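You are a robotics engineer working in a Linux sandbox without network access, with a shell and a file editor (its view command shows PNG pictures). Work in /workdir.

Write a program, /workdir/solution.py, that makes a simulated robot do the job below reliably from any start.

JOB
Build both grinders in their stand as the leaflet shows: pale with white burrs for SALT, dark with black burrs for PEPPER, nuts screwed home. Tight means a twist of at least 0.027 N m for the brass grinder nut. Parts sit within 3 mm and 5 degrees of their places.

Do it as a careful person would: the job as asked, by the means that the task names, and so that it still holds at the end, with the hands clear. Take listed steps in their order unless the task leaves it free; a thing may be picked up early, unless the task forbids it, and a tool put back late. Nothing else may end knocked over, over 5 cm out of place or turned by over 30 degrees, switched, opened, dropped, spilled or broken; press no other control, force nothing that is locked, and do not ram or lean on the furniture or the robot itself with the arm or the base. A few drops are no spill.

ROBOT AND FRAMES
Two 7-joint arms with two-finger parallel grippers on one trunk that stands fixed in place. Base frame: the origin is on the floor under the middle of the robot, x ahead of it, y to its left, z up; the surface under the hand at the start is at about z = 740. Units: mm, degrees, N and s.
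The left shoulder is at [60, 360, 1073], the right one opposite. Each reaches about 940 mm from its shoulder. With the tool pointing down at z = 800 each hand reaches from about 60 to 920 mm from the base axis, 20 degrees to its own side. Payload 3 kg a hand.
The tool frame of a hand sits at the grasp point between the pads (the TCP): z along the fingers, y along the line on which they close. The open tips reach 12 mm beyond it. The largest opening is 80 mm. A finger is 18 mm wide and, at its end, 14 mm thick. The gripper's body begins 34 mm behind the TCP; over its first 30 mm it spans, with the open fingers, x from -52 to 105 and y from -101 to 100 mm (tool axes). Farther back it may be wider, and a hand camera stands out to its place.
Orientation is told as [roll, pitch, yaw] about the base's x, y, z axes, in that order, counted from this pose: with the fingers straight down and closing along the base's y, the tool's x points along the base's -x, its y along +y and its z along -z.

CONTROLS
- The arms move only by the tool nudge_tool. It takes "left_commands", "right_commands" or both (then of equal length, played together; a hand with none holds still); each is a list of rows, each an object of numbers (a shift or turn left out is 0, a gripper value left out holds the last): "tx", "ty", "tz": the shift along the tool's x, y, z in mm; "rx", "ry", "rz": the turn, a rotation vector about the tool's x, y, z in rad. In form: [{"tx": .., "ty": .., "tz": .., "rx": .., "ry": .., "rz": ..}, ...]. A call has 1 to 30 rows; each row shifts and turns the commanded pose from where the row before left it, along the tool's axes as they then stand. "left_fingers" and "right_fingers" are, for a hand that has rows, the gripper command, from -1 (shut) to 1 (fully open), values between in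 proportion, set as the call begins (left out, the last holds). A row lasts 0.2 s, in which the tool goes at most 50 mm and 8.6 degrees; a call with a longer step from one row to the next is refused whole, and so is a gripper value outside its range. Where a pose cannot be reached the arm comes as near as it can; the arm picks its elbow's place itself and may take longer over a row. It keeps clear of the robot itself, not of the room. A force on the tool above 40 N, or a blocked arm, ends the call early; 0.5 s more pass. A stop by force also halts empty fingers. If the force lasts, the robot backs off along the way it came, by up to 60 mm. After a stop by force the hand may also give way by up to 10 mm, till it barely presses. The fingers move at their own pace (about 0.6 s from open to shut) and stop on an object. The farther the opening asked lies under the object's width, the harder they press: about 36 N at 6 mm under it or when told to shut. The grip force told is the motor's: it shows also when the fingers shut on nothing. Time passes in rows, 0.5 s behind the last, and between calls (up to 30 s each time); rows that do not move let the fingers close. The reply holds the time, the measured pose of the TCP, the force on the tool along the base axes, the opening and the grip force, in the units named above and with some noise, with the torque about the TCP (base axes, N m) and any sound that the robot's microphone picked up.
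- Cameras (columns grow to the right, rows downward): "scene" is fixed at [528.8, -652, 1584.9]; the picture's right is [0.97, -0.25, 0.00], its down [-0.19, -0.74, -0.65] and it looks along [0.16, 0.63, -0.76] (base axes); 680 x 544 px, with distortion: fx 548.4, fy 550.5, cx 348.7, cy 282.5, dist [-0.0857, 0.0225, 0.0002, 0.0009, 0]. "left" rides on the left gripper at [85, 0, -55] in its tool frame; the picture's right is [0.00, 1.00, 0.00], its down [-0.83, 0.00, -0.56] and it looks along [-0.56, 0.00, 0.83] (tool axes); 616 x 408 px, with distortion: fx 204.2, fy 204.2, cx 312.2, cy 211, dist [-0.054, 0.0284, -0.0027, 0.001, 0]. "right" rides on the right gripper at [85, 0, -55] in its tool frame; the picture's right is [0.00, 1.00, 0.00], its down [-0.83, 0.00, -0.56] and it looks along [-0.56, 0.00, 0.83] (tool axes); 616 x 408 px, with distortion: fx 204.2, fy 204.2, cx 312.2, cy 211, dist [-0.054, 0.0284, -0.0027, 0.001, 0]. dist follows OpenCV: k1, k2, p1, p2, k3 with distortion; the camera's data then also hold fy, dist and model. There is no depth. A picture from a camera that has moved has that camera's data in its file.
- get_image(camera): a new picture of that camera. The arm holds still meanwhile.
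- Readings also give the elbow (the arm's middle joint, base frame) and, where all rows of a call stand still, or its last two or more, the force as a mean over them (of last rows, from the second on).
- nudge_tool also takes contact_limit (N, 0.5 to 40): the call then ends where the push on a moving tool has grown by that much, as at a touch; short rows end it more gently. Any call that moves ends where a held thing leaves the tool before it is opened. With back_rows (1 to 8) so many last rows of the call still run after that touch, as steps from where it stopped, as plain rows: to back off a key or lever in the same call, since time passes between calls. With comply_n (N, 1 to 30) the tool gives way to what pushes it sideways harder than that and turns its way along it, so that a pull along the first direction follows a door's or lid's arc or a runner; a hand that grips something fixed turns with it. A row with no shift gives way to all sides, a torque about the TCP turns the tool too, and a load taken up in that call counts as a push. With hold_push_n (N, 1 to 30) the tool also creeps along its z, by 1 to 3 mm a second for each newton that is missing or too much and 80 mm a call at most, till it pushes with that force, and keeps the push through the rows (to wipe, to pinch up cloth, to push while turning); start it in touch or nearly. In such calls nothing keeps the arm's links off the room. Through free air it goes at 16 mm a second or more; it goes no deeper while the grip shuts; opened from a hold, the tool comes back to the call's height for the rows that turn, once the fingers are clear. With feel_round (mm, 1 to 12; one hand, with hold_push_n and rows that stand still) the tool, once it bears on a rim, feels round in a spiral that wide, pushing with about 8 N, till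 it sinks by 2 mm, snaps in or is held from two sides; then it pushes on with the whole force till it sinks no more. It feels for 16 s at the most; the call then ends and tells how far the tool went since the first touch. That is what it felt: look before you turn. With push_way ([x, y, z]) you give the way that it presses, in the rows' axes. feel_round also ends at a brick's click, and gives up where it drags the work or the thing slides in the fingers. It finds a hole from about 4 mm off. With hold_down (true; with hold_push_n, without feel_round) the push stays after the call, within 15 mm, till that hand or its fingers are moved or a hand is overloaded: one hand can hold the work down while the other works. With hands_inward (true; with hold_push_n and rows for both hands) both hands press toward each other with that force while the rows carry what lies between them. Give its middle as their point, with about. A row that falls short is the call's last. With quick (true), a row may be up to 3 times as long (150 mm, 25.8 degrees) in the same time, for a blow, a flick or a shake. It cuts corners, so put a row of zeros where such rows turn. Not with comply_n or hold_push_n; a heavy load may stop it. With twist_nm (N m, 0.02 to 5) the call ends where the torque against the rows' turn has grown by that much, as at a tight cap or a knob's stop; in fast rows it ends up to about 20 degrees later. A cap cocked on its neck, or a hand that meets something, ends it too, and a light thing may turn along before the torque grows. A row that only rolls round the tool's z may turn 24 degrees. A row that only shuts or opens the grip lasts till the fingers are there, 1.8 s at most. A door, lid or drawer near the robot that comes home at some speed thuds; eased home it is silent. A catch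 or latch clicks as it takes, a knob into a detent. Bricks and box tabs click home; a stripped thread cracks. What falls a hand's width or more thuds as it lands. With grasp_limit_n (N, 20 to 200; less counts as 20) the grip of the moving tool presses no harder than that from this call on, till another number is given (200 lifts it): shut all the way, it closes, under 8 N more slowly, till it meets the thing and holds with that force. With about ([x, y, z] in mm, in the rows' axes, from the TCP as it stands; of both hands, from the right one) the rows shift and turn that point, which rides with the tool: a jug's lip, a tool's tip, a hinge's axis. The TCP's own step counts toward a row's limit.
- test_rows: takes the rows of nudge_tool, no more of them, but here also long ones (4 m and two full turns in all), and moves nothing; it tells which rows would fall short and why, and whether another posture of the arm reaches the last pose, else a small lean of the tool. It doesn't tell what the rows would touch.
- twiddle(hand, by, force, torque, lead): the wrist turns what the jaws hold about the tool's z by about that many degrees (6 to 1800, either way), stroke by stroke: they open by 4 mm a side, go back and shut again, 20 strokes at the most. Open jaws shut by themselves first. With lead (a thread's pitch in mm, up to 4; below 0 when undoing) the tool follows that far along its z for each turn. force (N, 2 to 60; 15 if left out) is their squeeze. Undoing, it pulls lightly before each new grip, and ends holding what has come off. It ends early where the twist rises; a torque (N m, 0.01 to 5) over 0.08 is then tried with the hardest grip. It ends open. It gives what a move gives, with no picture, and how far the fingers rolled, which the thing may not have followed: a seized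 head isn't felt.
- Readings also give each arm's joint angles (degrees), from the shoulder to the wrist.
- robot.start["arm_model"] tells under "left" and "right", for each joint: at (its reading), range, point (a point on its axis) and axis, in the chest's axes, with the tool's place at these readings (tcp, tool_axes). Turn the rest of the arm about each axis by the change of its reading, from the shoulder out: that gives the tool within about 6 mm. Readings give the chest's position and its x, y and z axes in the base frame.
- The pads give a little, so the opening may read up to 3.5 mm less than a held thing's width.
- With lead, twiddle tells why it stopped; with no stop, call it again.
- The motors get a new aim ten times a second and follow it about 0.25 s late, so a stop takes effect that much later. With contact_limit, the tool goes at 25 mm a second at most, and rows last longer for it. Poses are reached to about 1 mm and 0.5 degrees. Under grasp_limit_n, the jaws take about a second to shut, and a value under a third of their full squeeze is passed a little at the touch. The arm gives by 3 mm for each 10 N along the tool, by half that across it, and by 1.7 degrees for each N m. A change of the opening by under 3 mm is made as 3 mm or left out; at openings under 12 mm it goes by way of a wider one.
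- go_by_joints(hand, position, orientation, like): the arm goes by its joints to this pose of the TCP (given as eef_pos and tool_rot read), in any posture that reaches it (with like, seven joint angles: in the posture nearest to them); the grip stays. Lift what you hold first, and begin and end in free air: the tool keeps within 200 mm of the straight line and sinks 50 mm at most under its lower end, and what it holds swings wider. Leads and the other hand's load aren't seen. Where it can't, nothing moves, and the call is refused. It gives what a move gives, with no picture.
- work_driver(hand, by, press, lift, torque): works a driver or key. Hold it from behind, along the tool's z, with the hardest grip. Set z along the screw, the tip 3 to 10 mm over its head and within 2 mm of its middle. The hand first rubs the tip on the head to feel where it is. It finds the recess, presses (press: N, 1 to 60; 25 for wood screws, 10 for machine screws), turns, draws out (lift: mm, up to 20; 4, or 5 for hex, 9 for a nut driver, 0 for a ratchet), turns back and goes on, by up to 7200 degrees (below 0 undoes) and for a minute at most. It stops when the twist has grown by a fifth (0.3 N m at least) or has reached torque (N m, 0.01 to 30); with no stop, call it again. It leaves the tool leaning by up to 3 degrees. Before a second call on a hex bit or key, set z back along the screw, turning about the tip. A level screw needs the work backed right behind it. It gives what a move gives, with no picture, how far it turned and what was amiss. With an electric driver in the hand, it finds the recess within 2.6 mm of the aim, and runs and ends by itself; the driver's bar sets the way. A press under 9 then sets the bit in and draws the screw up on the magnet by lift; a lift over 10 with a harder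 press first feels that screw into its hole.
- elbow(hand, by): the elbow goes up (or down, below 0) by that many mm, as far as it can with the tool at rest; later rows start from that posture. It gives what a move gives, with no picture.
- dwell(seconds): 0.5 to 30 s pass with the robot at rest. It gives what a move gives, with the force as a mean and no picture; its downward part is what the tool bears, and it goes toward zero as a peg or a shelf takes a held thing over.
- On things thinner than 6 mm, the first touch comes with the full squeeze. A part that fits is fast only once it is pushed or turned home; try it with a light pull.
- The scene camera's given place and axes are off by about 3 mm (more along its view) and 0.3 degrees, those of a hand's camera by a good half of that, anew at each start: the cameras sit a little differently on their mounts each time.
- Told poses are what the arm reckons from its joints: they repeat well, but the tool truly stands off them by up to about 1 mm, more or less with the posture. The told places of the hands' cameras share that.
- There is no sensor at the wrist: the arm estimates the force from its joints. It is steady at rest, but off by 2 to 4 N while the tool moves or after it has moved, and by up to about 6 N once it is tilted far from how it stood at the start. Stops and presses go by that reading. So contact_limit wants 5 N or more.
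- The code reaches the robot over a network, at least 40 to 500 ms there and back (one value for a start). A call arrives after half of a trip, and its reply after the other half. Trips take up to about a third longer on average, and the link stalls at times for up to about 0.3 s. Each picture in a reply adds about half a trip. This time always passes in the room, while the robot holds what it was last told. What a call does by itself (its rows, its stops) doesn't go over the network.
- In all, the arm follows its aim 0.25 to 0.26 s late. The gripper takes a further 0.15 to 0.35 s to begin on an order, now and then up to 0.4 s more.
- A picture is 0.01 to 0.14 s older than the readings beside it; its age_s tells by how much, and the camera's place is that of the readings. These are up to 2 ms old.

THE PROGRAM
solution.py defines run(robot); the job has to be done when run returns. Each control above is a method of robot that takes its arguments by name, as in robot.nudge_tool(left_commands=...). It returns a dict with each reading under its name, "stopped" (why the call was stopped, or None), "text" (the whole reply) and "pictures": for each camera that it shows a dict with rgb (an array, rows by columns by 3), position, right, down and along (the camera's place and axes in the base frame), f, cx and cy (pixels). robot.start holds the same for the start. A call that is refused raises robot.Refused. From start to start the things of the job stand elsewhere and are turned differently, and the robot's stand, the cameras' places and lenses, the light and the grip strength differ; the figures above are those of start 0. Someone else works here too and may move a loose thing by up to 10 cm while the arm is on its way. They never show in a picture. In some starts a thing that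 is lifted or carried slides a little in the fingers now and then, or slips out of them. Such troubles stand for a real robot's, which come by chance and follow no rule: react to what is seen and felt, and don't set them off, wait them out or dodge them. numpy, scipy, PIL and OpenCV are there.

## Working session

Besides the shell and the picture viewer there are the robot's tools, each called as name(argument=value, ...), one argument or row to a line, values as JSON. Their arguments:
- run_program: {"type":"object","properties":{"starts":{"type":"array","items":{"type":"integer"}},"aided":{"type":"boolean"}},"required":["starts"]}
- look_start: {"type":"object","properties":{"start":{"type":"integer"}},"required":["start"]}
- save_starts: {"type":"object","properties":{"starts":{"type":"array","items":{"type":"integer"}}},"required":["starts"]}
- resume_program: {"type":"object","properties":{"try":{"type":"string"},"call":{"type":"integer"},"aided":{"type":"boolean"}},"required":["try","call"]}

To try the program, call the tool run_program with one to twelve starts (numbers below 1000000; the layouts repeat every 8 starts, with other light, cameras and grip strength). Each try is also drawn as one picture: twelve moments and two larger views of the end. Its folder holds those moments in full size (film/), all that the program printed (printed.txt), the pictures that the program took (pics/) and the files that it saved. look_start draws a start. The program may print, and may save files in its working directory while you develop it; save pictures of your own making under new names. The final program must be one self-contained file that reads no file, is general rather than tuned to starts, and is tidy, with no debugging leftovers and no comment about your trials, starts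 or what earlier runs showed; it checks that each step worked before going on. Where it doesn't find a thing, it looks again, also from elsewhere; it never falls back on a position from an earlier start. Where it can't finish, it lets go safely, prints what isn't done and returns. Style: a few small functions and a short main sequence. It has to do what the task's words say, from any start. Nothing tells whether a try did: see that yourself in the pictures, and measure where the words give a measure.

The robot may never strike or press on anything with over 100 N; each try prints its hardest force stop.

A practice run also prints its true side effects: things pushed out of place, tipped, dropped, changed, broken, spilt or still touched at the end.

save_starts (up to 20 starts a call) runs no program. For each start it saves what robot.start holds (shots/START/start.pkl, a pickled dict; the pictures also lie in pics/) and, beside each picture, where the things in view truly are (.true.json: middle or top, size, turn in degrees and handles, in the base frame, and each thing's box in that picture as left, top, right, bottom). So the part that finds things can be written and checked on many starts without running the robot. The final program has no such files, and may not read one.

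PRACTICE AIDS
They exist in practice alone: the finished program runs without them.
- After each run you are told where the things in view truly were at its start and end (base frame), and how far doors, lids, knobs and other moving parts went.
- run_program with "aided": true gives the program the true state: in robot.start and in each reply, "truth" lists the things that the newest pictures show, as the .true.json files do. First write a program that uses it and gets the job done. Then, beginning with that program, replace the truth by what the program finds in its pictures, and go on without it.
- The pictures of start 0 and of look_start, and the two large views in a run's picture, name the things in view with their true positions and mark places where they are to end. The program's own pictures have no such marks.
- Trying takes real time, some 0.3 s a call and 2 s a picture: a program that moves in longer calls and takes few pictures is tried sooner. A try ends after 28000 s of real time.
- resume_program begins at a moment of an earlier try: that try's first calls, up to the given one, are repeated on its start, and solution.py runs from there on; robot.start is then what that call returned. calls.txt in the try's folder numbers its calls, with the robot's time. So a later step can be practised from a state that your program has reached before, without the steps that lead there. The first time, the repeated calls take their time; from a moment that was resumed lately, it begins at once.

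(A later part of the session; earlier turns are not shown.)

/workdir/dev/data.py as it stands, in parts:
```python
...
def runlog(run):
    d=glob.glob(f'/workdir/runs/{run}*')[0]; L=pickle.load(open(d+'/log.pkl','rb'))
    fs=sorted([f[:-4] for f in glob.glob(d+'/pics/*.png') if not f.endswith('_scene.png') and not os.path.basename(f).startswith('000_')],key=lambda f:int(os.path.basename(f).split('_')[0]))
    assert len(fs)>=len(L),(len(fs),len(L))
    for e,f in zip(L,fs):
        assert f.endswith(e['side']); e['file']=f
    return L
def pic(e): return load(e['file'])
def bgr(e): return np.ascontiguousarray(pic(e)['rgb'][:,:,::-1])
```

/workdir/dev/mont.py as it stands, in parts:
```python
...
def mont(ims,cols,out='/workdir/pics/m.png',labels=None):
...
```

```bash
cd /workdir && ls && ls dev && cat dev/motion.py && cat dev/data.py && cat dev/geo.py
```

```text
dev
pics
runs
shots
solution.py
start0
aided.py
aided2.py
base.py
data.py
geo.py
k2.py
kin.py
layouts.pkl
mont.py
motion.py
plan0.py
import numpy as np, cv2, pickle, time
from scipy.spatial.transform import Rotation
np.set_printoptions(precision=1,suppress=True,linewidth=200)
TABLE, HIGH, OVER = 740.0, 945.0, 915.0
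class Trouble(Exception): pass
def frame(heading, lean):
    return Rotation.from_euler('ZY', [heading, -lean], degrees=True).as_matrix() * [1, -1, -1]
def shifted(pose, x=0, y=0, z=0, heading=0): return pose + [x, y, z, heading, 0]
def at_height(pose, z): return np.r_[pose[:2], z, pose[3:]]
class Arm:
    def __init__(self, robot, side):
        self.robot, self.side, self.reply = robot, side, robot.start
        self.sign = 1 if side == 'left' else -1
    def read(self, name): return np.array(self.reply[f'{self.side}_{name}'], float)
    def call(self, name, **a):
        self.reply = getattr(self.robot, name)(**a)
        ex=[l for l in self.reply['text'].split('\n') if not l.startswith(('t:','left_','right_','chest','left joints','right joints'))]
        if ex: print('      >>',ex)
        return self.reply['stopped']
    def nudge(self, rows, width=None, **options):
        if width is not None: options[self.side + '_fingers'] = width / 40 - 1
        return self.call('nudge_tool', **{self.side + '_commands': rows}, **options)
    def bearing(self, p): return np.degrees(np.arctan2(p[1] - 360 * self.sign, p[0] - 60))
    @property
    def axes(self): return Rotation.from_euler('xyz', self.read('tool_rot'), degrees=True).as_matrix() * [-1, 1, -1]
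    @property
    def pose(self):
        p, R = self.read('eef_pos'), self.axes
        low = self.bearing(p) + 135 * self.sign - 180
        heading = (np.degrees(np.arctan2(R[0, 1], -R[1, 1])) - low) % 360 + low
        return np.r_[p, heading, np.degrees(np.arctan2(R[2, 0], -R[2, 2]))]
    def rows(self, path, step=40, turn=7):
        last, R, rows = self.pose, self.axes, []
        for goal in path:
            d = goal - last
            n = int(max(np.linalg.norm(d[:3]) / step, np.linalg.norm(d[3:]) / turn)) + 1
            for k in range(1, n + 1):
                S = frame(*(last + d * k / n)[3:])
                v = np.r_[R.T @ d[:3] / n, Rotation.from_matrix(R.T @ S).as_rotvec()]
                rows.append(dict(zip(('tx', 'ty', 'tz', 'rx', 'ry', 'rz'), v.tolist()))); R = S
            last = goal
        return rows
    def reaches(self, path):
        r=self.robot.test_rows(**{self.side + '_commands': self.rows(path, 900, 60)})
        if 'short' in r['text']: print('      test_rows',r['text'][:200])
        return 'short' not in r['text']
    def move(self, goal, step=40, **options):
        rows = self.rows([goal], step)
        for k in range(0, len(rows), 30):
            if self.nudge(rows[k:k + 30], **options): return True
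        return False
    def settle(self, goal, tol=0.35):
        for k in range(4):
            self.nudge(self.rows([goal], 20) + [{}])
            e=self.pose-goal
            if np.linalg.norm(e[:2]) < tol: break
        print('      settle',k+1,e)
    def travel(self, goal, high=HIGH, **options):
        if self.pose[2] < high - 3: self.move(at_height(self.pose, high), 30)
        self.move(at_height(goal, max(high, goal[2])), 35, **options)
        if goal[2] < high: self.move(goal, 30)
    def lower(self, z, step=1.5, limit=6):
        d = z - self.pose[2]; n = int(abs(d) / step) + 1
        row = dict(zip(('tx', 'ty', 'tz'), (self.axes[2] * d / n).tolist()))
        for k in range(0, n, 30):
            if self.nudge([row] * min(30, n - k), contact_limit=limit): return True
        return False
    def grip(self, width, **o):
        self.nudge([{}], width, **o); self.nudge([{}])
        return float(self.read('grip_width'))
    def press(self, push, rows=None, **options):
        return self.nudge(rows or [{}] * 3, hold_push_n=push, push_way=(-self.axes[2]).tolist(), **options)
    def park(self): self.travel(np.array([580, 400 * self.sign, 1000, 0, 10.]))
    def show(self,tag): print('   ',tag,'t',self.reply['t'],self.pose,'F',self.read('contact_force'),'w',self.read('grip_width'),'j',self.read('joint angles').round())
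def box(x,y,z,st=9):
    ax=[np.linspace(a,b,int(abs(b-a)/st)+2) for a,b in (x,y,z)]
    P=np.stack(np.meshgrid(*ax,indexing='ij'),-1); m=np.ones(P.shape[:3],bool); m[1:-1,1:-1,1:-1]=False
    return P[m]
def hand(w):
    B=[box((-22,22),(-103,103),(-34,-65),12),box((-31,31),(-103,103),(-65,-103),20),box((-52,-28),(-17,17),(-37,-73)),box((78,110),(-15,15),(-43,-78)),box((30,80),(-6,6),(-60,-90)),
       box((-45,45),(-92,92),(-103,-175),25),box((-75,75),(-75,75),(-175,-260),30)]
    for g in (1,-1):
        B+= [box((-9,9),(g*w/2,g*(w/2+14)),(12,-8)),box((-11,11),(g*(w/2+6),g*(w/2+27)),(-8,-34))]
    return np.vstack(B)
def clearance(P,obs):
    d=np.hypot(P[:,None,0]-obs[:,0],P[:,None,1]-obs[:,1])-obs[:,2]; v=P[:,None,2]-obs[:,3]
    return np.maximum(d,v).min()
def slab(c,yaw,L,W,top):
    a=np.radians(yaw);u=np.array([np.cos(a),np.sin(a)]);v=np.array([-u[1],u[0]])
    return [[*(np.array(c[:2])+i*u+j*v),10,top] for i in np.linspace(-L/2+8,L/2-8,L//14) for j in np.linspace(-W/2+8,W/2-8,W//14)]
def stretch(arm,pose):
    """distance from the shoulder to the wrist"""
    R=frame(*pose[3:]); d=pose[:3]-210*R[:,2]-[60,360*arm.sign,1073]
    a=d@R[:,2]; return np.hypot(a,np.sqrt(d@d-a*a)-88)
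import sys,glob,pickle,os; sys.path.insert(0,'/workdir/dev')
from geo import *; from mont import mont
def runlog(run):
    d=glob.glob(f'/workdir/runs/{run}*')[0]; L=pickle.load(open(d+'/log.pkl','rb'))
    fs=sorted([f[:-4] for f in glob.glob(d+'/pics/*.png') if not f.endswith('_scene.png') and not os.path.basename(f).startswith('000_')],key=lambda f:int(os.path.basename(f).split('_')[0]))
    assert len(fs)>=len(L),(len(fs),len(L))
    for e,f in zip(L,fs):
        assert f.endswith(e['side']); e['file']=f
    return L
def pic(e): return load(e['file'])
def bgr(e): return np.ascontiguousarray(pic(e)['rgb'][:,:,::-1])
import numpy as np, cv2, json, pickle
from scipy.spatial.transform import Rotation as Rot
def K(p): return np.array([[p['f'],0,p['cx']],[0,p.get('fy',p['f']),p['cy']],[0,0,1.]])
def axes(p): return np.array([p['right'],p['down'],p['along']],float)
def project(p,X):
    X=np.asarray(X,float); sh=X.shape[:-1]
    c=(X.reshape(-1,3)-np.array(p['position']))@axes(p).T
    x,y=c[:,0]/c[:,2],c[:,1]/c[:,2]
    k1,k2,p1,p2,k3=p['dist']; r2=x*x+y*y; g=1+k1*r2+k2*r2*r2+k3*r2**3
    u=x*g+2*p1*x*y+p2*(r2+2*x*x); v=y*g+p1*(r2+2*y*y)+2*p2*x*y
    return np.stack([u*p['f']+p['cx'],v*p['fy']+p['cy']],-1).reshape(sh+(2,))
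def ray(p,uv):
    uv=np.asarray(uv,float).reshape(-1,1,2)
    n=cv2.undistortPointsIter(uv,K(p),np.array(p['dist'],float),None,None,(3,50,1e-9)).reshape(-1,2)
    d=np.c_[n,np.ones(len(n))]@axes(p)
    return d/np.linalg.norm(d,axis=1)[:,None]
def onplane(p,uv,z):
    d=ray(p,uv); o=np.array(p['position'])
    return o+d*((z-o[2])/d[:,2])[:,None]
def tri(obs):
    A=np.zeros((3,3));b=np.zeros(3)
    for p,uv in obs:
        d=ray(p,uv)[0];M=np.eye(3)-np.outer(d,d);A+=M;b+=M@np.array(p['position'])
    return np.linalg.solve(A,b)
def load(path):
    p=json.load(open(path+'.json')); p['rgb']=cv2.imread(path+'.png')[:,:,::-1].copy(); return p
def ortho(p,c,z,half,res=4):
    n=int(2*half*res); g=(np.arange(n)+.5)/res-half
    X=np.stack([c[0]-g[:,None]+0*g[None,:],c[1]-g[None,:]+0*g[:,None],np.full((n,n),float(z))],-1)
    uv=project(p,X).astype(np.float32)
    return cv2.remap(p['rgb'],uv[...,0],uv[...,1],cv2.INTER_CUBIC)
def vortho(p,c,z0,z1,half,res=6):
    d=np.array(c[:2])-np.array(p['position'][:2]); d/=np.linalg.norm(d); r=np.array([d[1],-d[0]])
    g=(np.arange(int(2*half*res))+.5)/res-half; zs=z1-(np.arange(int((z1-z0)*res))+.5)/res
    X=np.stack([c[0]+r[0]*g[None,:]+0*zs[:,None],c[1]+r[1]*g[None,:]+0*zs[:,None],zs[:,None]+0*g[None,:]],-1)
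    uv=project(p,X).astype(np.float32)
    return cv2.remap(p['rgb'],uv[...,0],uv[...,1],cv2.INTER_CUBIC)
def gam(im,g=0.6): return np.ascontiguousarray((255*(im/255.)**g).astype(np.uint8)[:,:,::-1])
```

```bash
cd /workdir && cat dev/aided.py
```

```text
LOG=[]
#      radius height tip  width base  seat  entry leans best
KIND={'foot':(27,22,9.5,54,740,754,762,range(0,31,5),10),'shaft':(12,143,104,6,747,759,770,range(0,46,5),25),'ring':(17,18,3.5,34,740,858,902,range(0,41,5),20),
 'spring':(7,22,4.5,14,740,856,902,range(0,41,5),20),'body':(27,90,70,50,740,770,776,[45],45),'crown':(26,39,9,52,740,853,902,range(0,41,5),15),'nut':(10,17,3.5,20,740,897.5,902,range(0,41,5),15)}
NAMES={'foot':['grinder foot']*2,'shaft':['white burr shaft','black burr shaft'],'ring':['white burr ring','black burr ring'],'spring':['grinder spring']*2,'body':['pale grinder body','dark grinder body'],'crown':['pale grinder crown','dark grinder crown'],'nut':['brass grinder nut']*2}
def gz(kind,lean): return KIND[kind][2]+12*np.cos(np.radians(lean))+9*abs(np.sin(np.radians(lean)))
def look(arm,tag,**meta):
    r=arm.robot.get_image(camera=arm.side)
    LOG.append(dict(tag=tag,side=arm.side,truth=r['truth'],pose=arm.pose,axes=arm.axes,width=float(arm.read('grip_width')),t=arm.reply['t'],**meta))
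    pickle.dump(LOG,open('log.pkl','wb'))
    return r['truth']
def nearest(truth,name,xy,lim=1e9):
    c=[(np.linalg.norm(np.array(t['centre'][:2])-xy[:2]),k) for k,t in enumerate(truth) if t['name']==name]
    return truth[min(c)[1]] if c and min(c)[0]<lim else None
def tinfo(t): return t and (t['centre'],'yaw',t['yaw'],'tilt',t['tilt'],t['foot_top_z'])
class Job:
    def __init__(s,robot):
        s.arms=[Arm(robot,'left'),Arm(robot,'right')]; s.active=None; s.parts={}; s.top=[0,0]; s.shaft=[0,0]
    def use(s,arm):
        if s.active not in (None,arm): s.active.park()
        s.active=arm; arm.nudge([{}]); return arm
    def survey(s):
        seen=[]
        for a in s.arms: s.use(a); a.park()
        for a in s.arms:
            s.use(a)
            for x,y,l in ((620,330,15),(820,330,30),(800,70,30),(620,70,15)):
                a.travel(np.array([x,y*a.sign,950,a.bearing([x,y*a.sign]),l])); seen+=look(a,'survey')
        s.stand=nearest(seen,'grinder stand',np.zeros(2)); s.block=nearest(seen,'shaft block',np.zeros(2)); s.setstand(seen)
        for k in KIND:
            for i in (0,1): s.parts[k,i]=np.array(nearest(seen,NAMES[k][i],np.array([750,1000-2000*i]))['centre'][:2])
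    def setstand(s,truth):
        t=nearest(truth,'grinder stand',np.zeros(2))
        if t:
            if np.linalg.norm(np.subtract(t['centre'],s.stand['centre']))>1.5: print('  !! STAND MOVED',tinfo(t))
            s.stand=t; a=np.radians(t['yaw']); s.pk=[np.array(t['centre'][:2])+g*48*np.array([np.cos(a),np.sin(a)]) for g in (-1,1)]
    def update(s,truth):
        moved=False; s.setstand(truth)
        for (k,i),xy in s.parts.items():
            t=nearest(truth,NAMES[k][i],xy,115)
            if t and np.linalg.norm(t['centre'][:2]-xy)>3 and t['foot_top_z'][0]<750 and not(NAMES[k][0]==NAMES[k][1] and (k,1-i) in s.parts and np.linalg.norm(t['centre'][:2]-s.parts[k,1-i])<3):
                print('  !! MOVED',k,i,xy,tinfo(t)); s.parts[k,i]=np.array(t['centre'][:2]); moved=True
        return moved
    def obstacles(s,skip,pockets):
        o=slab(s.block['centre'],s.block['yaw'],130,52,758)+[[x,y,20,740+x-955] for x in range(975,1100,25) for y in range(-280,240,25)]
        o+=[[*xy,KIND[k][0] if k!='shaft' else 5,KIND[k][4]+KIND[k][1]] for (k,i),xy in s.parts.items() if (k,i)!=skip]
        if len(pockets)==2: o+=slab(s.stand['centre'],s.stand['yaw'],210,88,762)
        for j in pockets: o+=[[*s.pk[j],27,s.top[j]],[*s.pk[j],8,s.shaft[j]]]
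        return np.array(o)
    def plan(s,kind,i):
        r,h,tip,w,base,seat,entry,leans,best=KIND[kind]; xy=s.parts[kind,i]
        arm=s.arms[i] if kind in('foot','nut') else s.arms[0 if xy[1]>s.stand['centre'][1] else 1]
        s.use(arm); H=hand(w+16); o1=s.obstacles((kind,i),(0,1)); o2=s.obstacles((kind,i),(1-i,))
        def options(p,lean,o,high,sweep=0):
            c=[]; o=o[np.hypot(*(o[:,:2]-p[:2]).T)<260]
            for d in range(-20,200,10):
                pose=np.r_[p,arm.bearing(p)+arm.sign*d,lean]; P=H@frame(*pose[3:]).T+p
                if P[:,2].min()<742 or max(stretch(arm,q) for q in (pose,at_height(pose,high),shifted(pose,z=35,heading=sweep*arm.sign)))>708: continue
                c.append((min(clearance(P,o),15)-abs(d)*.02,pose))
            return sorted(c,key=lambda a:-a[0])[:3]
        C=[]
        for lean in leans:
            g=gz(kind,lean); high=max(HIGH,OVER+g)
            for a,p in options(np.r_[xy,base+g],lean,o1,high):
                for b,q in options(np.r_[s.pk[i],seat+g],lean,o2,high,100*(kind=='crown')): C.append((min(a,b)+.1*(a+b)-abs(lean-best)*.08,p,q,high,a,b))
        C.sort(key=lambda a:-a[0])
        for sc,p,q,high,a,b in C[:40]:
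            if arm.reaches([at_height(p,high),p,at_height(p,high),at_height(q,high),q]):
                print(f' plan {kind} {i} {arm.side} clear {a:.0f} {b:.0f}',p,q); return arm,p,q,high
        raise Trouble('no plan')
    def pick(s,kind,i):
        r,h,tip,w,base,seat,entry,leans,best=KIND[kind]; m=dict(kind=kind,i=i)
        for attempt in range(4):
            arm,p,q,high=s.plan(kind,i)
            arm.travel(at_height(p,HIGH),width=min(80,w+16))
            if s.update(look(arm,'hover',**m)): continue
            arm.move(shifted(p,z=h-tip+8),25); T=look(arm,'low',**m)
            if s.update(T): arm.move(at_height(arm.pose,HIGH)); continue
            arm.settle(shifted(p,z=h-tip+4),.6)
            if arm.lower(p[2],4,7): arm.show('!! BLOCKED')
            wd=arm.grip(0); arm.show('gripped'); T=look(arm,'gripped',**m); s.inhand(arm,T,kind,i)
            if abs(wd-w)>4: arm.grip(min(80,w+16)); arm.move(at_height(arm.pose,HIGH)); print('  !! MISSED'); continue
            arm.move(shifted(arm.pose,z=20),5); arm.move(at_height(arm.pose,high),25); s.inhand(arm,look(arm,'lifted',**m),kind,i)
            del s.parts[kind,i]; return arm,q,high
        raise Trouble('pick')
    def inhand(s,arm,T,kind,i):
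        t=nearest(T,NAMES[kind][i],arm.pose); p=arm.pose
        if t is None: print('    inhand: not seen'); return None
        d=np.array(t['centre'])-p[:3]; a=np.radians(p[3])
        print(f"    inhand fwd {d[0]*np.cos(a)+d[1]*np.sin(a):.1f} side {-d[0]*np.sin(a)+d[1]*np.cos(a):.1f} bottom {t['foot_top_z'][0]-p[2]+gz(kind,p[4]):.1f} tilt {t['tilt']} w {arm.read('grip_width')}"+(' !! SLIP' if t['tilt']>1 or abs(t['foot_top_z'][0]-p[2]+gz(kind,p[4]))>2.5 else ''))
        return t
    def target(s,T,kind,i):
        s.setstand(T)
        if kind=='foot': return s.pk[i]
        f=nearest(T,'grinder foot',s.pk[i],10); f=np.array(f['centre'][:2]) if f else s.pk[i]
        if kind in('shaft','body'): return f
        t=nearest(T,'%s grinder crown'%('pale','dark')[i] if kind=='nut' else NAMES['shaft'][i],s.pk[i],15)
        if t is None: return f
        return f+(np.array(t['centre'][:2])-f)*(1.2 if kind=='nut' else 1.8)
    def place(s,kind,i,arm,q,high):
        r,h,tip,w,base,seat,entry,leans,best=KIND[kind]; m=dict(kind=kind,i=i); g=gz(kind,q[4]); a=np.radians(q[3])
        back=np.array([np.cos(a),np.sin(a)])*-55
        arm.travel(at_height(shifted(q,*back),high),high); T=look(arm,'target',**m); t=s.inhand(arm,T,kind,i); xy=s.target(T,kind,i)
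        if t is None or t['foot_top_z'][0]<800: raise Trouble('dropped')
        off=np.array(t['centre'][:2])-arm.pose[:2]; dz=t['foot_top_z'][0]-arm.pose[2]+g
        if abs(dz)>2: g-=dz
        q=np.r_[xy-off,seat+g,q[3:]]
        arm.move(at_height(q,high)); arm.move(at_height(q,entry+g+6),20); s.inhand(arm,look(arm,'entry',**m),kind,i); arm.settle(at_height(q,entry+g+3))
        if kind in('ring','spring'):
            arm.lower(entry+g-8,1.5); arm.lower(q[2],4); arm.show('down')
        elif kind=='crown':
            arm.lower(885+g); arm.show('shoulder')
            if arm.pose[2]>892+g: arm.press(8,feel_round=4); arm.show('felt')
            for k in range(3):
                if arm.pose[2]<886.5+g: break
                arm.lower(880+g,1,6); p=arm.pose; arm.show('preload')
                arm.press(5,arm.rows([shifted(p,heading=100*arm.sign)],turn=4)); arm.show('turned'); arm.move(at_height(q,arm.pose[2]))
            arm.lower(q[2]-3,2); arm.show('down')
        else:
            arm.lower(q[2]-4,1.2); arm.show('down')
            if arm.pose[2]>q[2]+2.5:
                look(arm,'stuck',**m); arm.press(8,feel_round=4); arm.show('felt'); arm.lower(q[2]-4,1.2); arm.show('down')
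        print('    height error %.1f'%(arm.pose[2]-q[2])+' !! HIGH'*bool(arm.pose[2]-q[2]>2.5))
        look(arm,'seated',**m); arm.grip(min(80,w+14))
        if kind=='nut': s.screw(arm,i)
        arm.move(at_height(arm.pose,HIGH),20); T=look(arm,'check',**m); print('    result',tinfo(nearest(T,NAMES[kind][i],s.pk[i])),'pocket',s.pk[i])
        if kind=='shaft': s.shaft[i]=902
        s.top[i]={'foot':776,'shaft':785,'ring':788,'spring':788,'body':860,'crown':892,'nut':910}[kind]
    def screw(s,arm,i):
        xy=arm.pose[:2]; other=s.arms[1-i]; m=dict(kind='nut',i=i)
        def st(tag):
            T=look(arm,tag,**m); arm.show(tag); print('       nut',tinfo(nearest(T,NAMES['nut'][i],xy)),'crown',tinfo(nearest(T,NAMES['crown'][i],xy)))
        b=arm.bearing(xy)
        for lean in range(0,20,2):
            p=np.r_[xy,897.5+18,b+180*arm.sign,-lean]
            if stretch(arm,p)<712: break
        arm.move(at_height(arm.pose,HIGH),20); arm.move(at_height(p,HIGH)); arm.settle(at_height(p,935)); arm.lower(p[2],3); st('turn0')
        for k in range(2):
            arm.call('twiddle',hand=arm.side,by=1620,lead=.55,torque=.06); st('turn')
        p[2]=911.5; arm.move(p); arm.settle(p)
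        u=s.pk[1-i]-s.pk[i]; u=np.degrees(np.arctan2(u[1],u[0])); hd=min(b,u+90) if i==0 else max(b,u-90)
        R=frame(hd+180,-84); hp=np.r_[xy,872]-8*R[:,2]; pre=hp-90*R[:,2]
        P=lambda x:np.r_[x,hd+180*other.sign,-84]
        other.nudge([{}],78)
        print('   rows ok',other.reaches([P(pre+[0,0,60]),P(pre),P(hp)]))
        other.call('go_by_joints',hand=other.side,position=(pre+[0,0,60]).tolist(),orientation=Rotation.from_matrix(R*[-1,1,-1]).as_euler('xyz',degrees=True).tolist(),like=[95,90,-75,80,-40,40,95] if other.sign>0 else [95,90,-75,80,-40,40,95])
        other.show('pre'); other.move(P(pre)); other.settle(P(hp-35*R[:,2]),.6); look(other,'side',**m); arm.robot.get_image(camera='scene')
        other.move(P(hp),6,contact_limit=7); other.show('at'); other.grip(0,grasp_limit_n=20); other.show('holds'); arm.robot.get_image(camera='scene')
        for k in range(12):
            stop=arm.call('twiddle',hand=arm.side,by=50,lead=.8,torque=.06); st('tight')
            if stop: break
            arm.move(p)
        other.grip(78,grasp_limit_n=200); other.move(P(pre),15); other.move(P(pre+[0,0,60]))
        pk=np.array([580, 400 * other.sign, 1000])
        other.call('go_by_joints',hand=other.side,position=pk.tolist(),orientation=Rotation.from_matrix(frame(0,10)*[-1,1,-1]).as_euler('xyz',degrees=True).tolist(),like=[0,0,0,125,0,45,-180]); other.show('back')
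        arm.nudge([{}])
def run(robot):
    j=Job(robot); j.survey()
    for kind in KIND:
        for i in ((1,0) if kind=='body' else (0,1)):
            j.place(kind,i,*j.pick(kind,i))
    j.active.park()
```

View /workdir/start0/pics/000_scene.png

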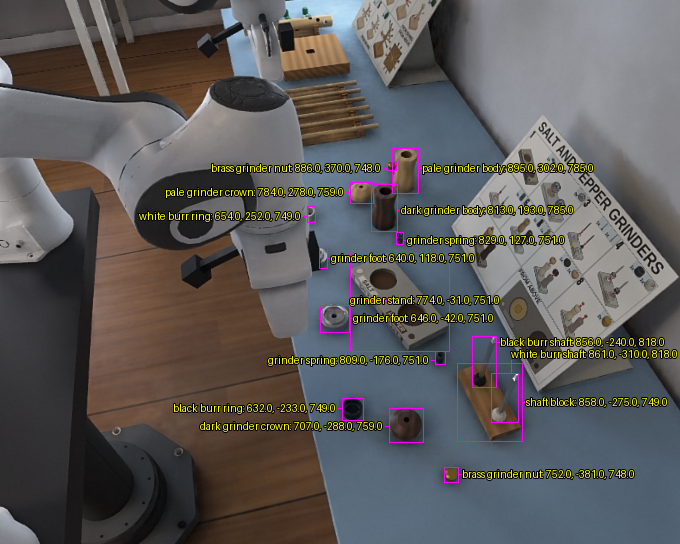

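```bash
cd /workdir && cat dev/mont.py && diff dev/aided.py dev/aided2.py; cat > /tmp/v.py <<'E'
import sys; sys.path.insert(0,'/workdir/dev')
from data import *
L=runlog('019_start3')
S=[e for e in L if e['tag']=='survey']
ims=[bgr(e) for e in S]
cv2.imwrite('/tmp/a.png',np.vstack([np.hstack(ims[k:k+2]) for k in range(0,8,2)]))
for e in S: print(e['pose'].round(), pic(e)['position'])
from collections import Counter
for r in ['018']+['019_start%d'%k for k in range(1,7)]:
    print(r,Counter(e['tag'] for e in runlog(r)))
print(S[0]['truth'][0])
E
python3 /tmp/v.py
```

```text
import cv2,numpy as np,sys
def mont(ims,cols,out='/workdir/pics/m.png',labels=None):
    h=max(i.shape[0] for i in ims);w=max(i.shape[1] for i in ims)
    rows=(len(ims)+cols-1)//cols
    M=np.zeros((rows*h,cols*w,3),np.uint8)
    for k,i in enumerate(ims):
        if i.ndim==2: i=cv2.cvtColor(i,cv2.COLOR_GRAY2BGR)
        i=np.ascontiguousarray(i)
        if labels: cv2.putText(i,str(labels[k]),(3,14),0,0.45,(0,255,255),1)
        M[k//cols*h:k//cols*h+i.shape[0],k%cols*w:k%cols*w+i.shape[1]]=i
    cv2.imwrite(out,M)
if __name__=='__main__':
    import os
    cols=int(sys.argv[1]); out=sys.argv[2]
    mont([cv2.imread(f) for f in sys.argv[3:]],cols,out,[os.path.basename(f) for f in sys.argv[3:]])
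9c9
<     LOG.append(dict(tag=tag,side=arm.side,truth=r['truth'],pose=arm.pose,axes=arm.axes,width=float(arm.read('grip_width')),t=arm.reply['t'],**meta))
---
>     LOG.append(dict(tag=tag,side=arm.side,truth=r['truth'],pose=arm.pose,axes=arm.axes,width=float(arm.read('grip_width')),t=arm.reply['t'],real=time.time(),**meta))
24c24
<         for a in s.arms: s.use(a); a.park()
---
>         s.use(s.arms[1]).park()
27c27
<             for x,y,l in ((620,330,15),(820,330,30),(800,70,30),(620,70,15)):
---
>             for x,y,l in ((690,330,28),(830,330,34),(810,80,34),(680,110,28)):
83c83,87
<             arm.move(shifted(arm.pose,z=20),5); arm.move(at_height(arm.pose,high),25); s.inhand(arm,look(arm,'lifted',**m),kind,i)
---
>             st=arm.move(shifted(arm.pose,z=20),5) or arm.move(at_height(arm.pose,high),25); T=look(arm,'lifted',**m); s.inhand(arm,T,kind,i)
>             if st or arm.read('grip_width')<w-4:
>                 arm.show('!! LOST AT LIFT'); arm.nudge([{}]*5); arm.move(at_height(arm.pose,HIGH)); T=look(arm,'lost',**m); t=nearest(T,NAMES[kind][i],p); print('    lies',tinfo(t))
>                 if t is None or t['tilt']>20: raise Trouble('toppled')
>                 s.parts[kind,i]=np.array(t['centre'][:2]); continue
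104c108
<         if t is None or t['foot_top_z'][0]<800: raise Trouble('dropped')
---
>         if t is None or t['foot_top_z'][0]<800: arm.show('!! LOST IN CARRY'); print('    lies',tinfo(t)); raise Trouble('dropped')
125d128
<         if kind=='nut': s.screw(arm,i)
159,162c162,167
<     for kind in KIND:
<         for i in ((1,0) if kind=='body' else (0,1)):
<             j.place(kind,i,*j.pick(kind,i))
<     j.active.park()
---
>     try:
>         for kind in KIND:
>             for i in ((1,0) if kind=='body' else (0,1)):
>                 j.place(kind,i,*j.pick(kind,i))
>     except Trouble as e: print('!! TROUBLE',e)
>     print('real',LOG[-1]['real']-LOG[0]['real'])
[690. 329. 950.  -3.  28.] [738.0, 327.8, 1038.5]
[831. 331. 950.  -2.  34.] [869.4, 328.4, 1042.5]
[810.  82. 950. -20.  34.] [845.9, 67.8, 1043.2]
[680. 109. 950. -22.  28.] [724.7, 90.0, 1038.8]
[ 690. -330.  951.    3.   28.] [739.4, -328.9, 1038.4]
[ 830. -330.  950.    2.   34.] [869.3, -327.9, 1042.6]
[810. -81. 951.  21.  34.] [846.9, -67.7, 1043.6]
[ 680. -109.  948.   22.   28.] [725.5, -90.3, 1036.6]
018 Counter({'tight': 23, 'hover': 16, 'low': 15, 'gripped': 14, 'lifted': 14, 'target': 14, 'entry': 14, 'seated': 14, 'check': 14, 'survey': 8, 'turn': 4, 'stuck': 2, 'turn0': 2, 'side': 2})
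019_start1 Counter({'survey': 8, 'hover': 7, 'low': 7, 'gripped': 6, 'lifted': 6, 'target': 6, 'entry': 5, 'seated': 5, 'check': 5, 'stuck': 2})
019_start2 Counter({'hover': 12, 'low': 12, 'gripped': 12, 'lifted': 12, 'target': 12, 'entry': 12, 'seated': 12, 'check': 12, 'survey': 8, 'stuck': 2})
019_start3 Counter({'hover': 12, 'low': 12, 'gripped': 12, 'lifted': 12, 'target': 12, 'entry': 12, 'seated': 12, 'check': 12, 'survey': 8, 'stuck': 1})
019_start4 Counter({'hover': 10, 'low': 10, 'gripped': 10, 'lifted': 10, 'target': 10, 'entry': 10, 'seated': 10, 'check': 10, 'survey': 8, 'stuck': 1})
019_start5 Counter({'hover': 14, 'low': 14, 'gripped': 14, 'lifted': 14, 'target': 14, 'entry': 14, 'seated': 14, 'check': 14, 'survey': 8, 'stuck': 2})
019_start6 Counter({'hover': 11, 'low': 11, 'gripped': 10, 'lifted': 10, 'target': 10, 'entry': 10, 'seated': 10, 'check': 10, 'survey': 8, 'stuck': 1})
{'name': 'grinder stand', 'centre': [751.0, -5.0, 751.0], 'size': [210.0, 88.0, 22.0], 'yaw': -72.0, 'tilt': 0, 'foot_top_z': [740.0, 762.0]}
```

View /tmp/a.png

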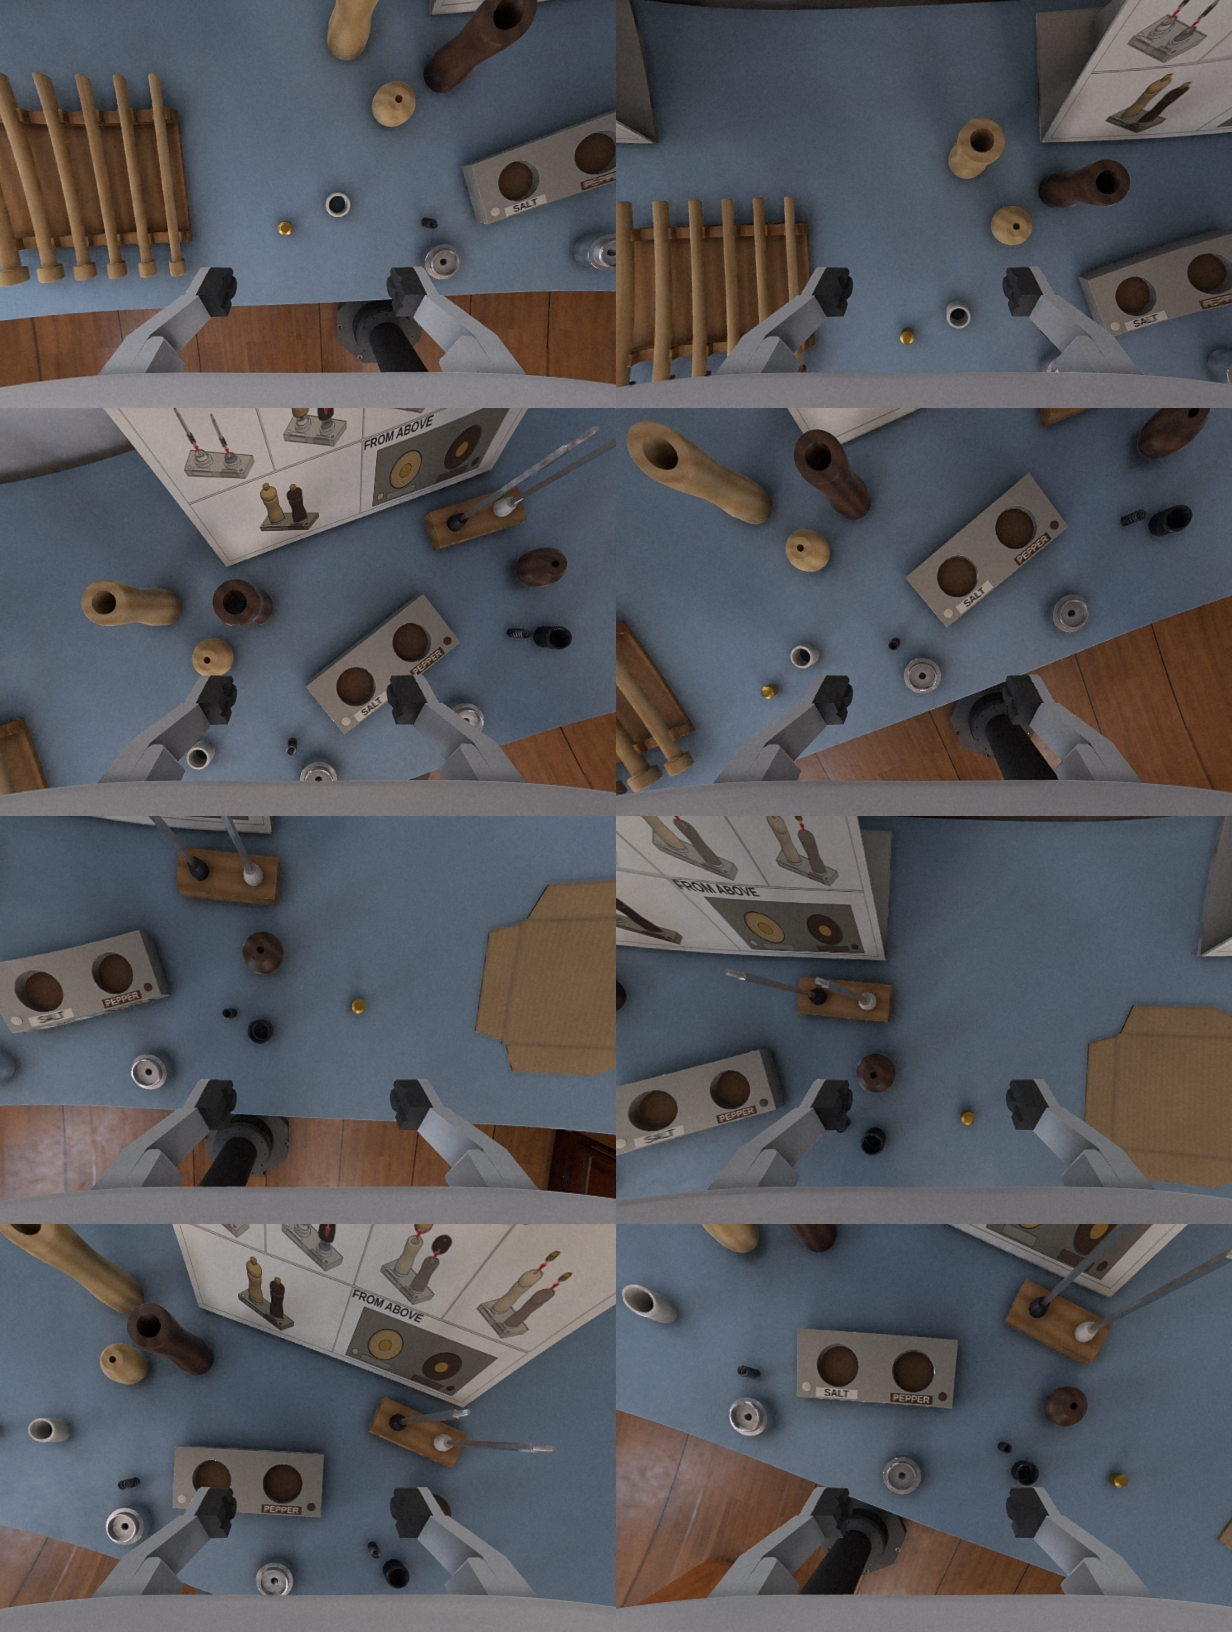

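```bash
cd /workdir/runs/019_start1 && ls && tail -32 printed.txt | cut -c1-260 && tail -22 calls.txt | cut -c1-260; cat > /tmp/v.py <<'E'
import sys; sys.path.insert(0,'/workdir/dev')
from data import *
L=runlog('019_start1')
mont([bgr(e) for e in L[-4:]],2,'/tmp/a.png',[e['tag'] for e in L[-4:]])
for e in L[-5:]:
    print(e['tag'],e['t'],e['pose'].round(1),[ (t['centre'],t['tilt']) for t in e['truth'] if t['name']=='black burr ring'])
E
python3 /tmp/v.py
```

```text
calls.txt
film
film.png
log.pkl
pics
printed.txt
solution.py
    inhand fwd 1.8 side 0.4 bottom -0.4 tilt 0 w 6.1
      settle 3 [ 0.2  0.2 -0.6  0.   0. ]
      >> ["stopped in row 15 (right hand): the force on the tool changed by as much as was asked; the commanded pose now lies on the row's line, as far along as the tool got"]
    down t 185.7 [731.5 -48.  878.2  25.1  25. ] F [ 0.2 -1.6 -0.1] w 6.1 j [  20.   39.    5.  101.   -8.   16. -174.]
    height error 0.5
    result ([732.0, -47.0, 830.0], 'yaw', -65.0, 'tilt', 0, [759.0, 902.0]) pocket [732.7 -45. ]
 plan ring 0 left clear 15 14 [681.  270.  757.9  -8.2  20. ] [779.3  39.  875.9  15.9  20. ]
      settle 2 [ 0.2 -0.5  0.3 -0.2  0. ]
    gripped t 203.4 [681.  269.5 757.5  -8.4  20. ] F [-0.9 -0.5  1. ] w 33.0 j [  -2.   42.    5.  117.  -40.    2. -147.]
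    inhand fwd -0.1 side 0.5 bottom 0.4 tilt 0 w 33.0
    inhand fwd -0.2 side -0.2 bottom 0.6 tilt 0 w 33.0
    inhand fwd -0.4 side -0.5 bottom -0.1 tilt 1 w 33.0
    inhand fwd 0.2 side -0.4 bottom -0.5 tilt 1 w 33.0
      settle 4 [-0.3  0.1  0.   0.1 -0.2]
    down t 220.8 [779.4  42.3 876.1  16.   19.8] F [-2.1 -0.6  1.5] w 33.0 j [  14.   51.   16.   76.  -36.   44. -117.]
    height error 0.2
    result ([780.0, 40.0, 779.0], 'yaw', -65.0, 'tilt', 0, [770.0, 788.0]) pocket [779.3  39. ]
 plan ring 1 right clear 15 15 [ 693.  -197.   757.9   -5.6   20. ] [732.7 -45.  875.9  25.1  20. ]
      settle 1 [ 0.1  0.5  0.1  0.  -0.1]
      >> ['stops so far: 1, the hardest at 40 N', 'stopped in row 1 (right hand): the force on the tool passed its limit at 40 N (the readings are from after the stop); the commanded pose is now the measured one']
      >> ['stops so far: 1, the hardest at 40 N']
    gripped t 238.7 [ 692.5 -196.6  758.    -5.5   19.9] F [ 1.  -1.1  0.5] w 33.6 j [  20.   44.   -7.  113.  -20.    6. -139.]
    inhand fwd 0.4 side 0.6 bottom -0.2 tilt 0 w 33.6
      >> ['stops so far: 1, the hardest at 40 N']
      >> ['stops so far: 1, the hardest at 40 N']
    inhand fwd -0.8 side 0.1 bottom -187.2 tilt 0 w 33.6 !! SLIP
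      >> ['stops so far: 1, the hardest at 40 N']
    inhand fwd -46.0 side -119.2 bottom -186.7 tilt 0 w 33.6 !! SLIP
    !! LOST IN CARRY t 244.3 [683.2 -68.5 944.5  25.   19.9] F [ 0.7 -1.6 -0.9] w 33.6 j [  12.   25.   13.  111.  -12.   25. -172.]
    lies ([692.0, -196.0, 749.0], 'yaw', -88.0, 'tilt', 0, [740.0, 758.0])
!! TROUBLE dropped
real 322.12130546569824
180 220.9 s get_image
181 222.0 s nudge_tool
182 222.8 s nudge_tool
183 224.2 s nudge_tool
184 224.3 s get_image
185 227.4 s nudge_tool
186 228.2 s nudge_tool
187 229.1 s test_rows
188 231.1 s nudge_tool
189 231.2 s get_image
190 233.4 s nudge_tool
191 233.5 s get_image
192 234.6 s nudge_tool
193 236.3 s nudge_tool
194 237.4 s nudge_tool
195 238.7 s nudge_tool
196 238.8 s get_image
197 240.5 s nudge_tool
198 242.5 s nudge_tool
199 242.7 s get_image
200 244.3 s nudge_tool
201 244.5 s get_image
hover 231.1 [ 695.1 -197.3  945.9   -6.2   20.1] [([693.0, -197.0, 749.0], 0)]
low 233.4 [ 692.  -197.2  779.8   -5.1   19.9] [([693.0, -197.0, 749.0], 0)]
gripped 238.7 [ 692.5 -196.6  758.    -5.5   19.9] [([693.0, -196.0, 749.0], 0)]
lifted 242.5 [ 692.8 -196.2  945.    -5.6   19.9] [([692.0, -196.0, 749.0], 0)]
target 244.3 [683.2 -68.5 944.5  25.   19.9] [([692.0, -196.0, 749.0], 0)]
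```

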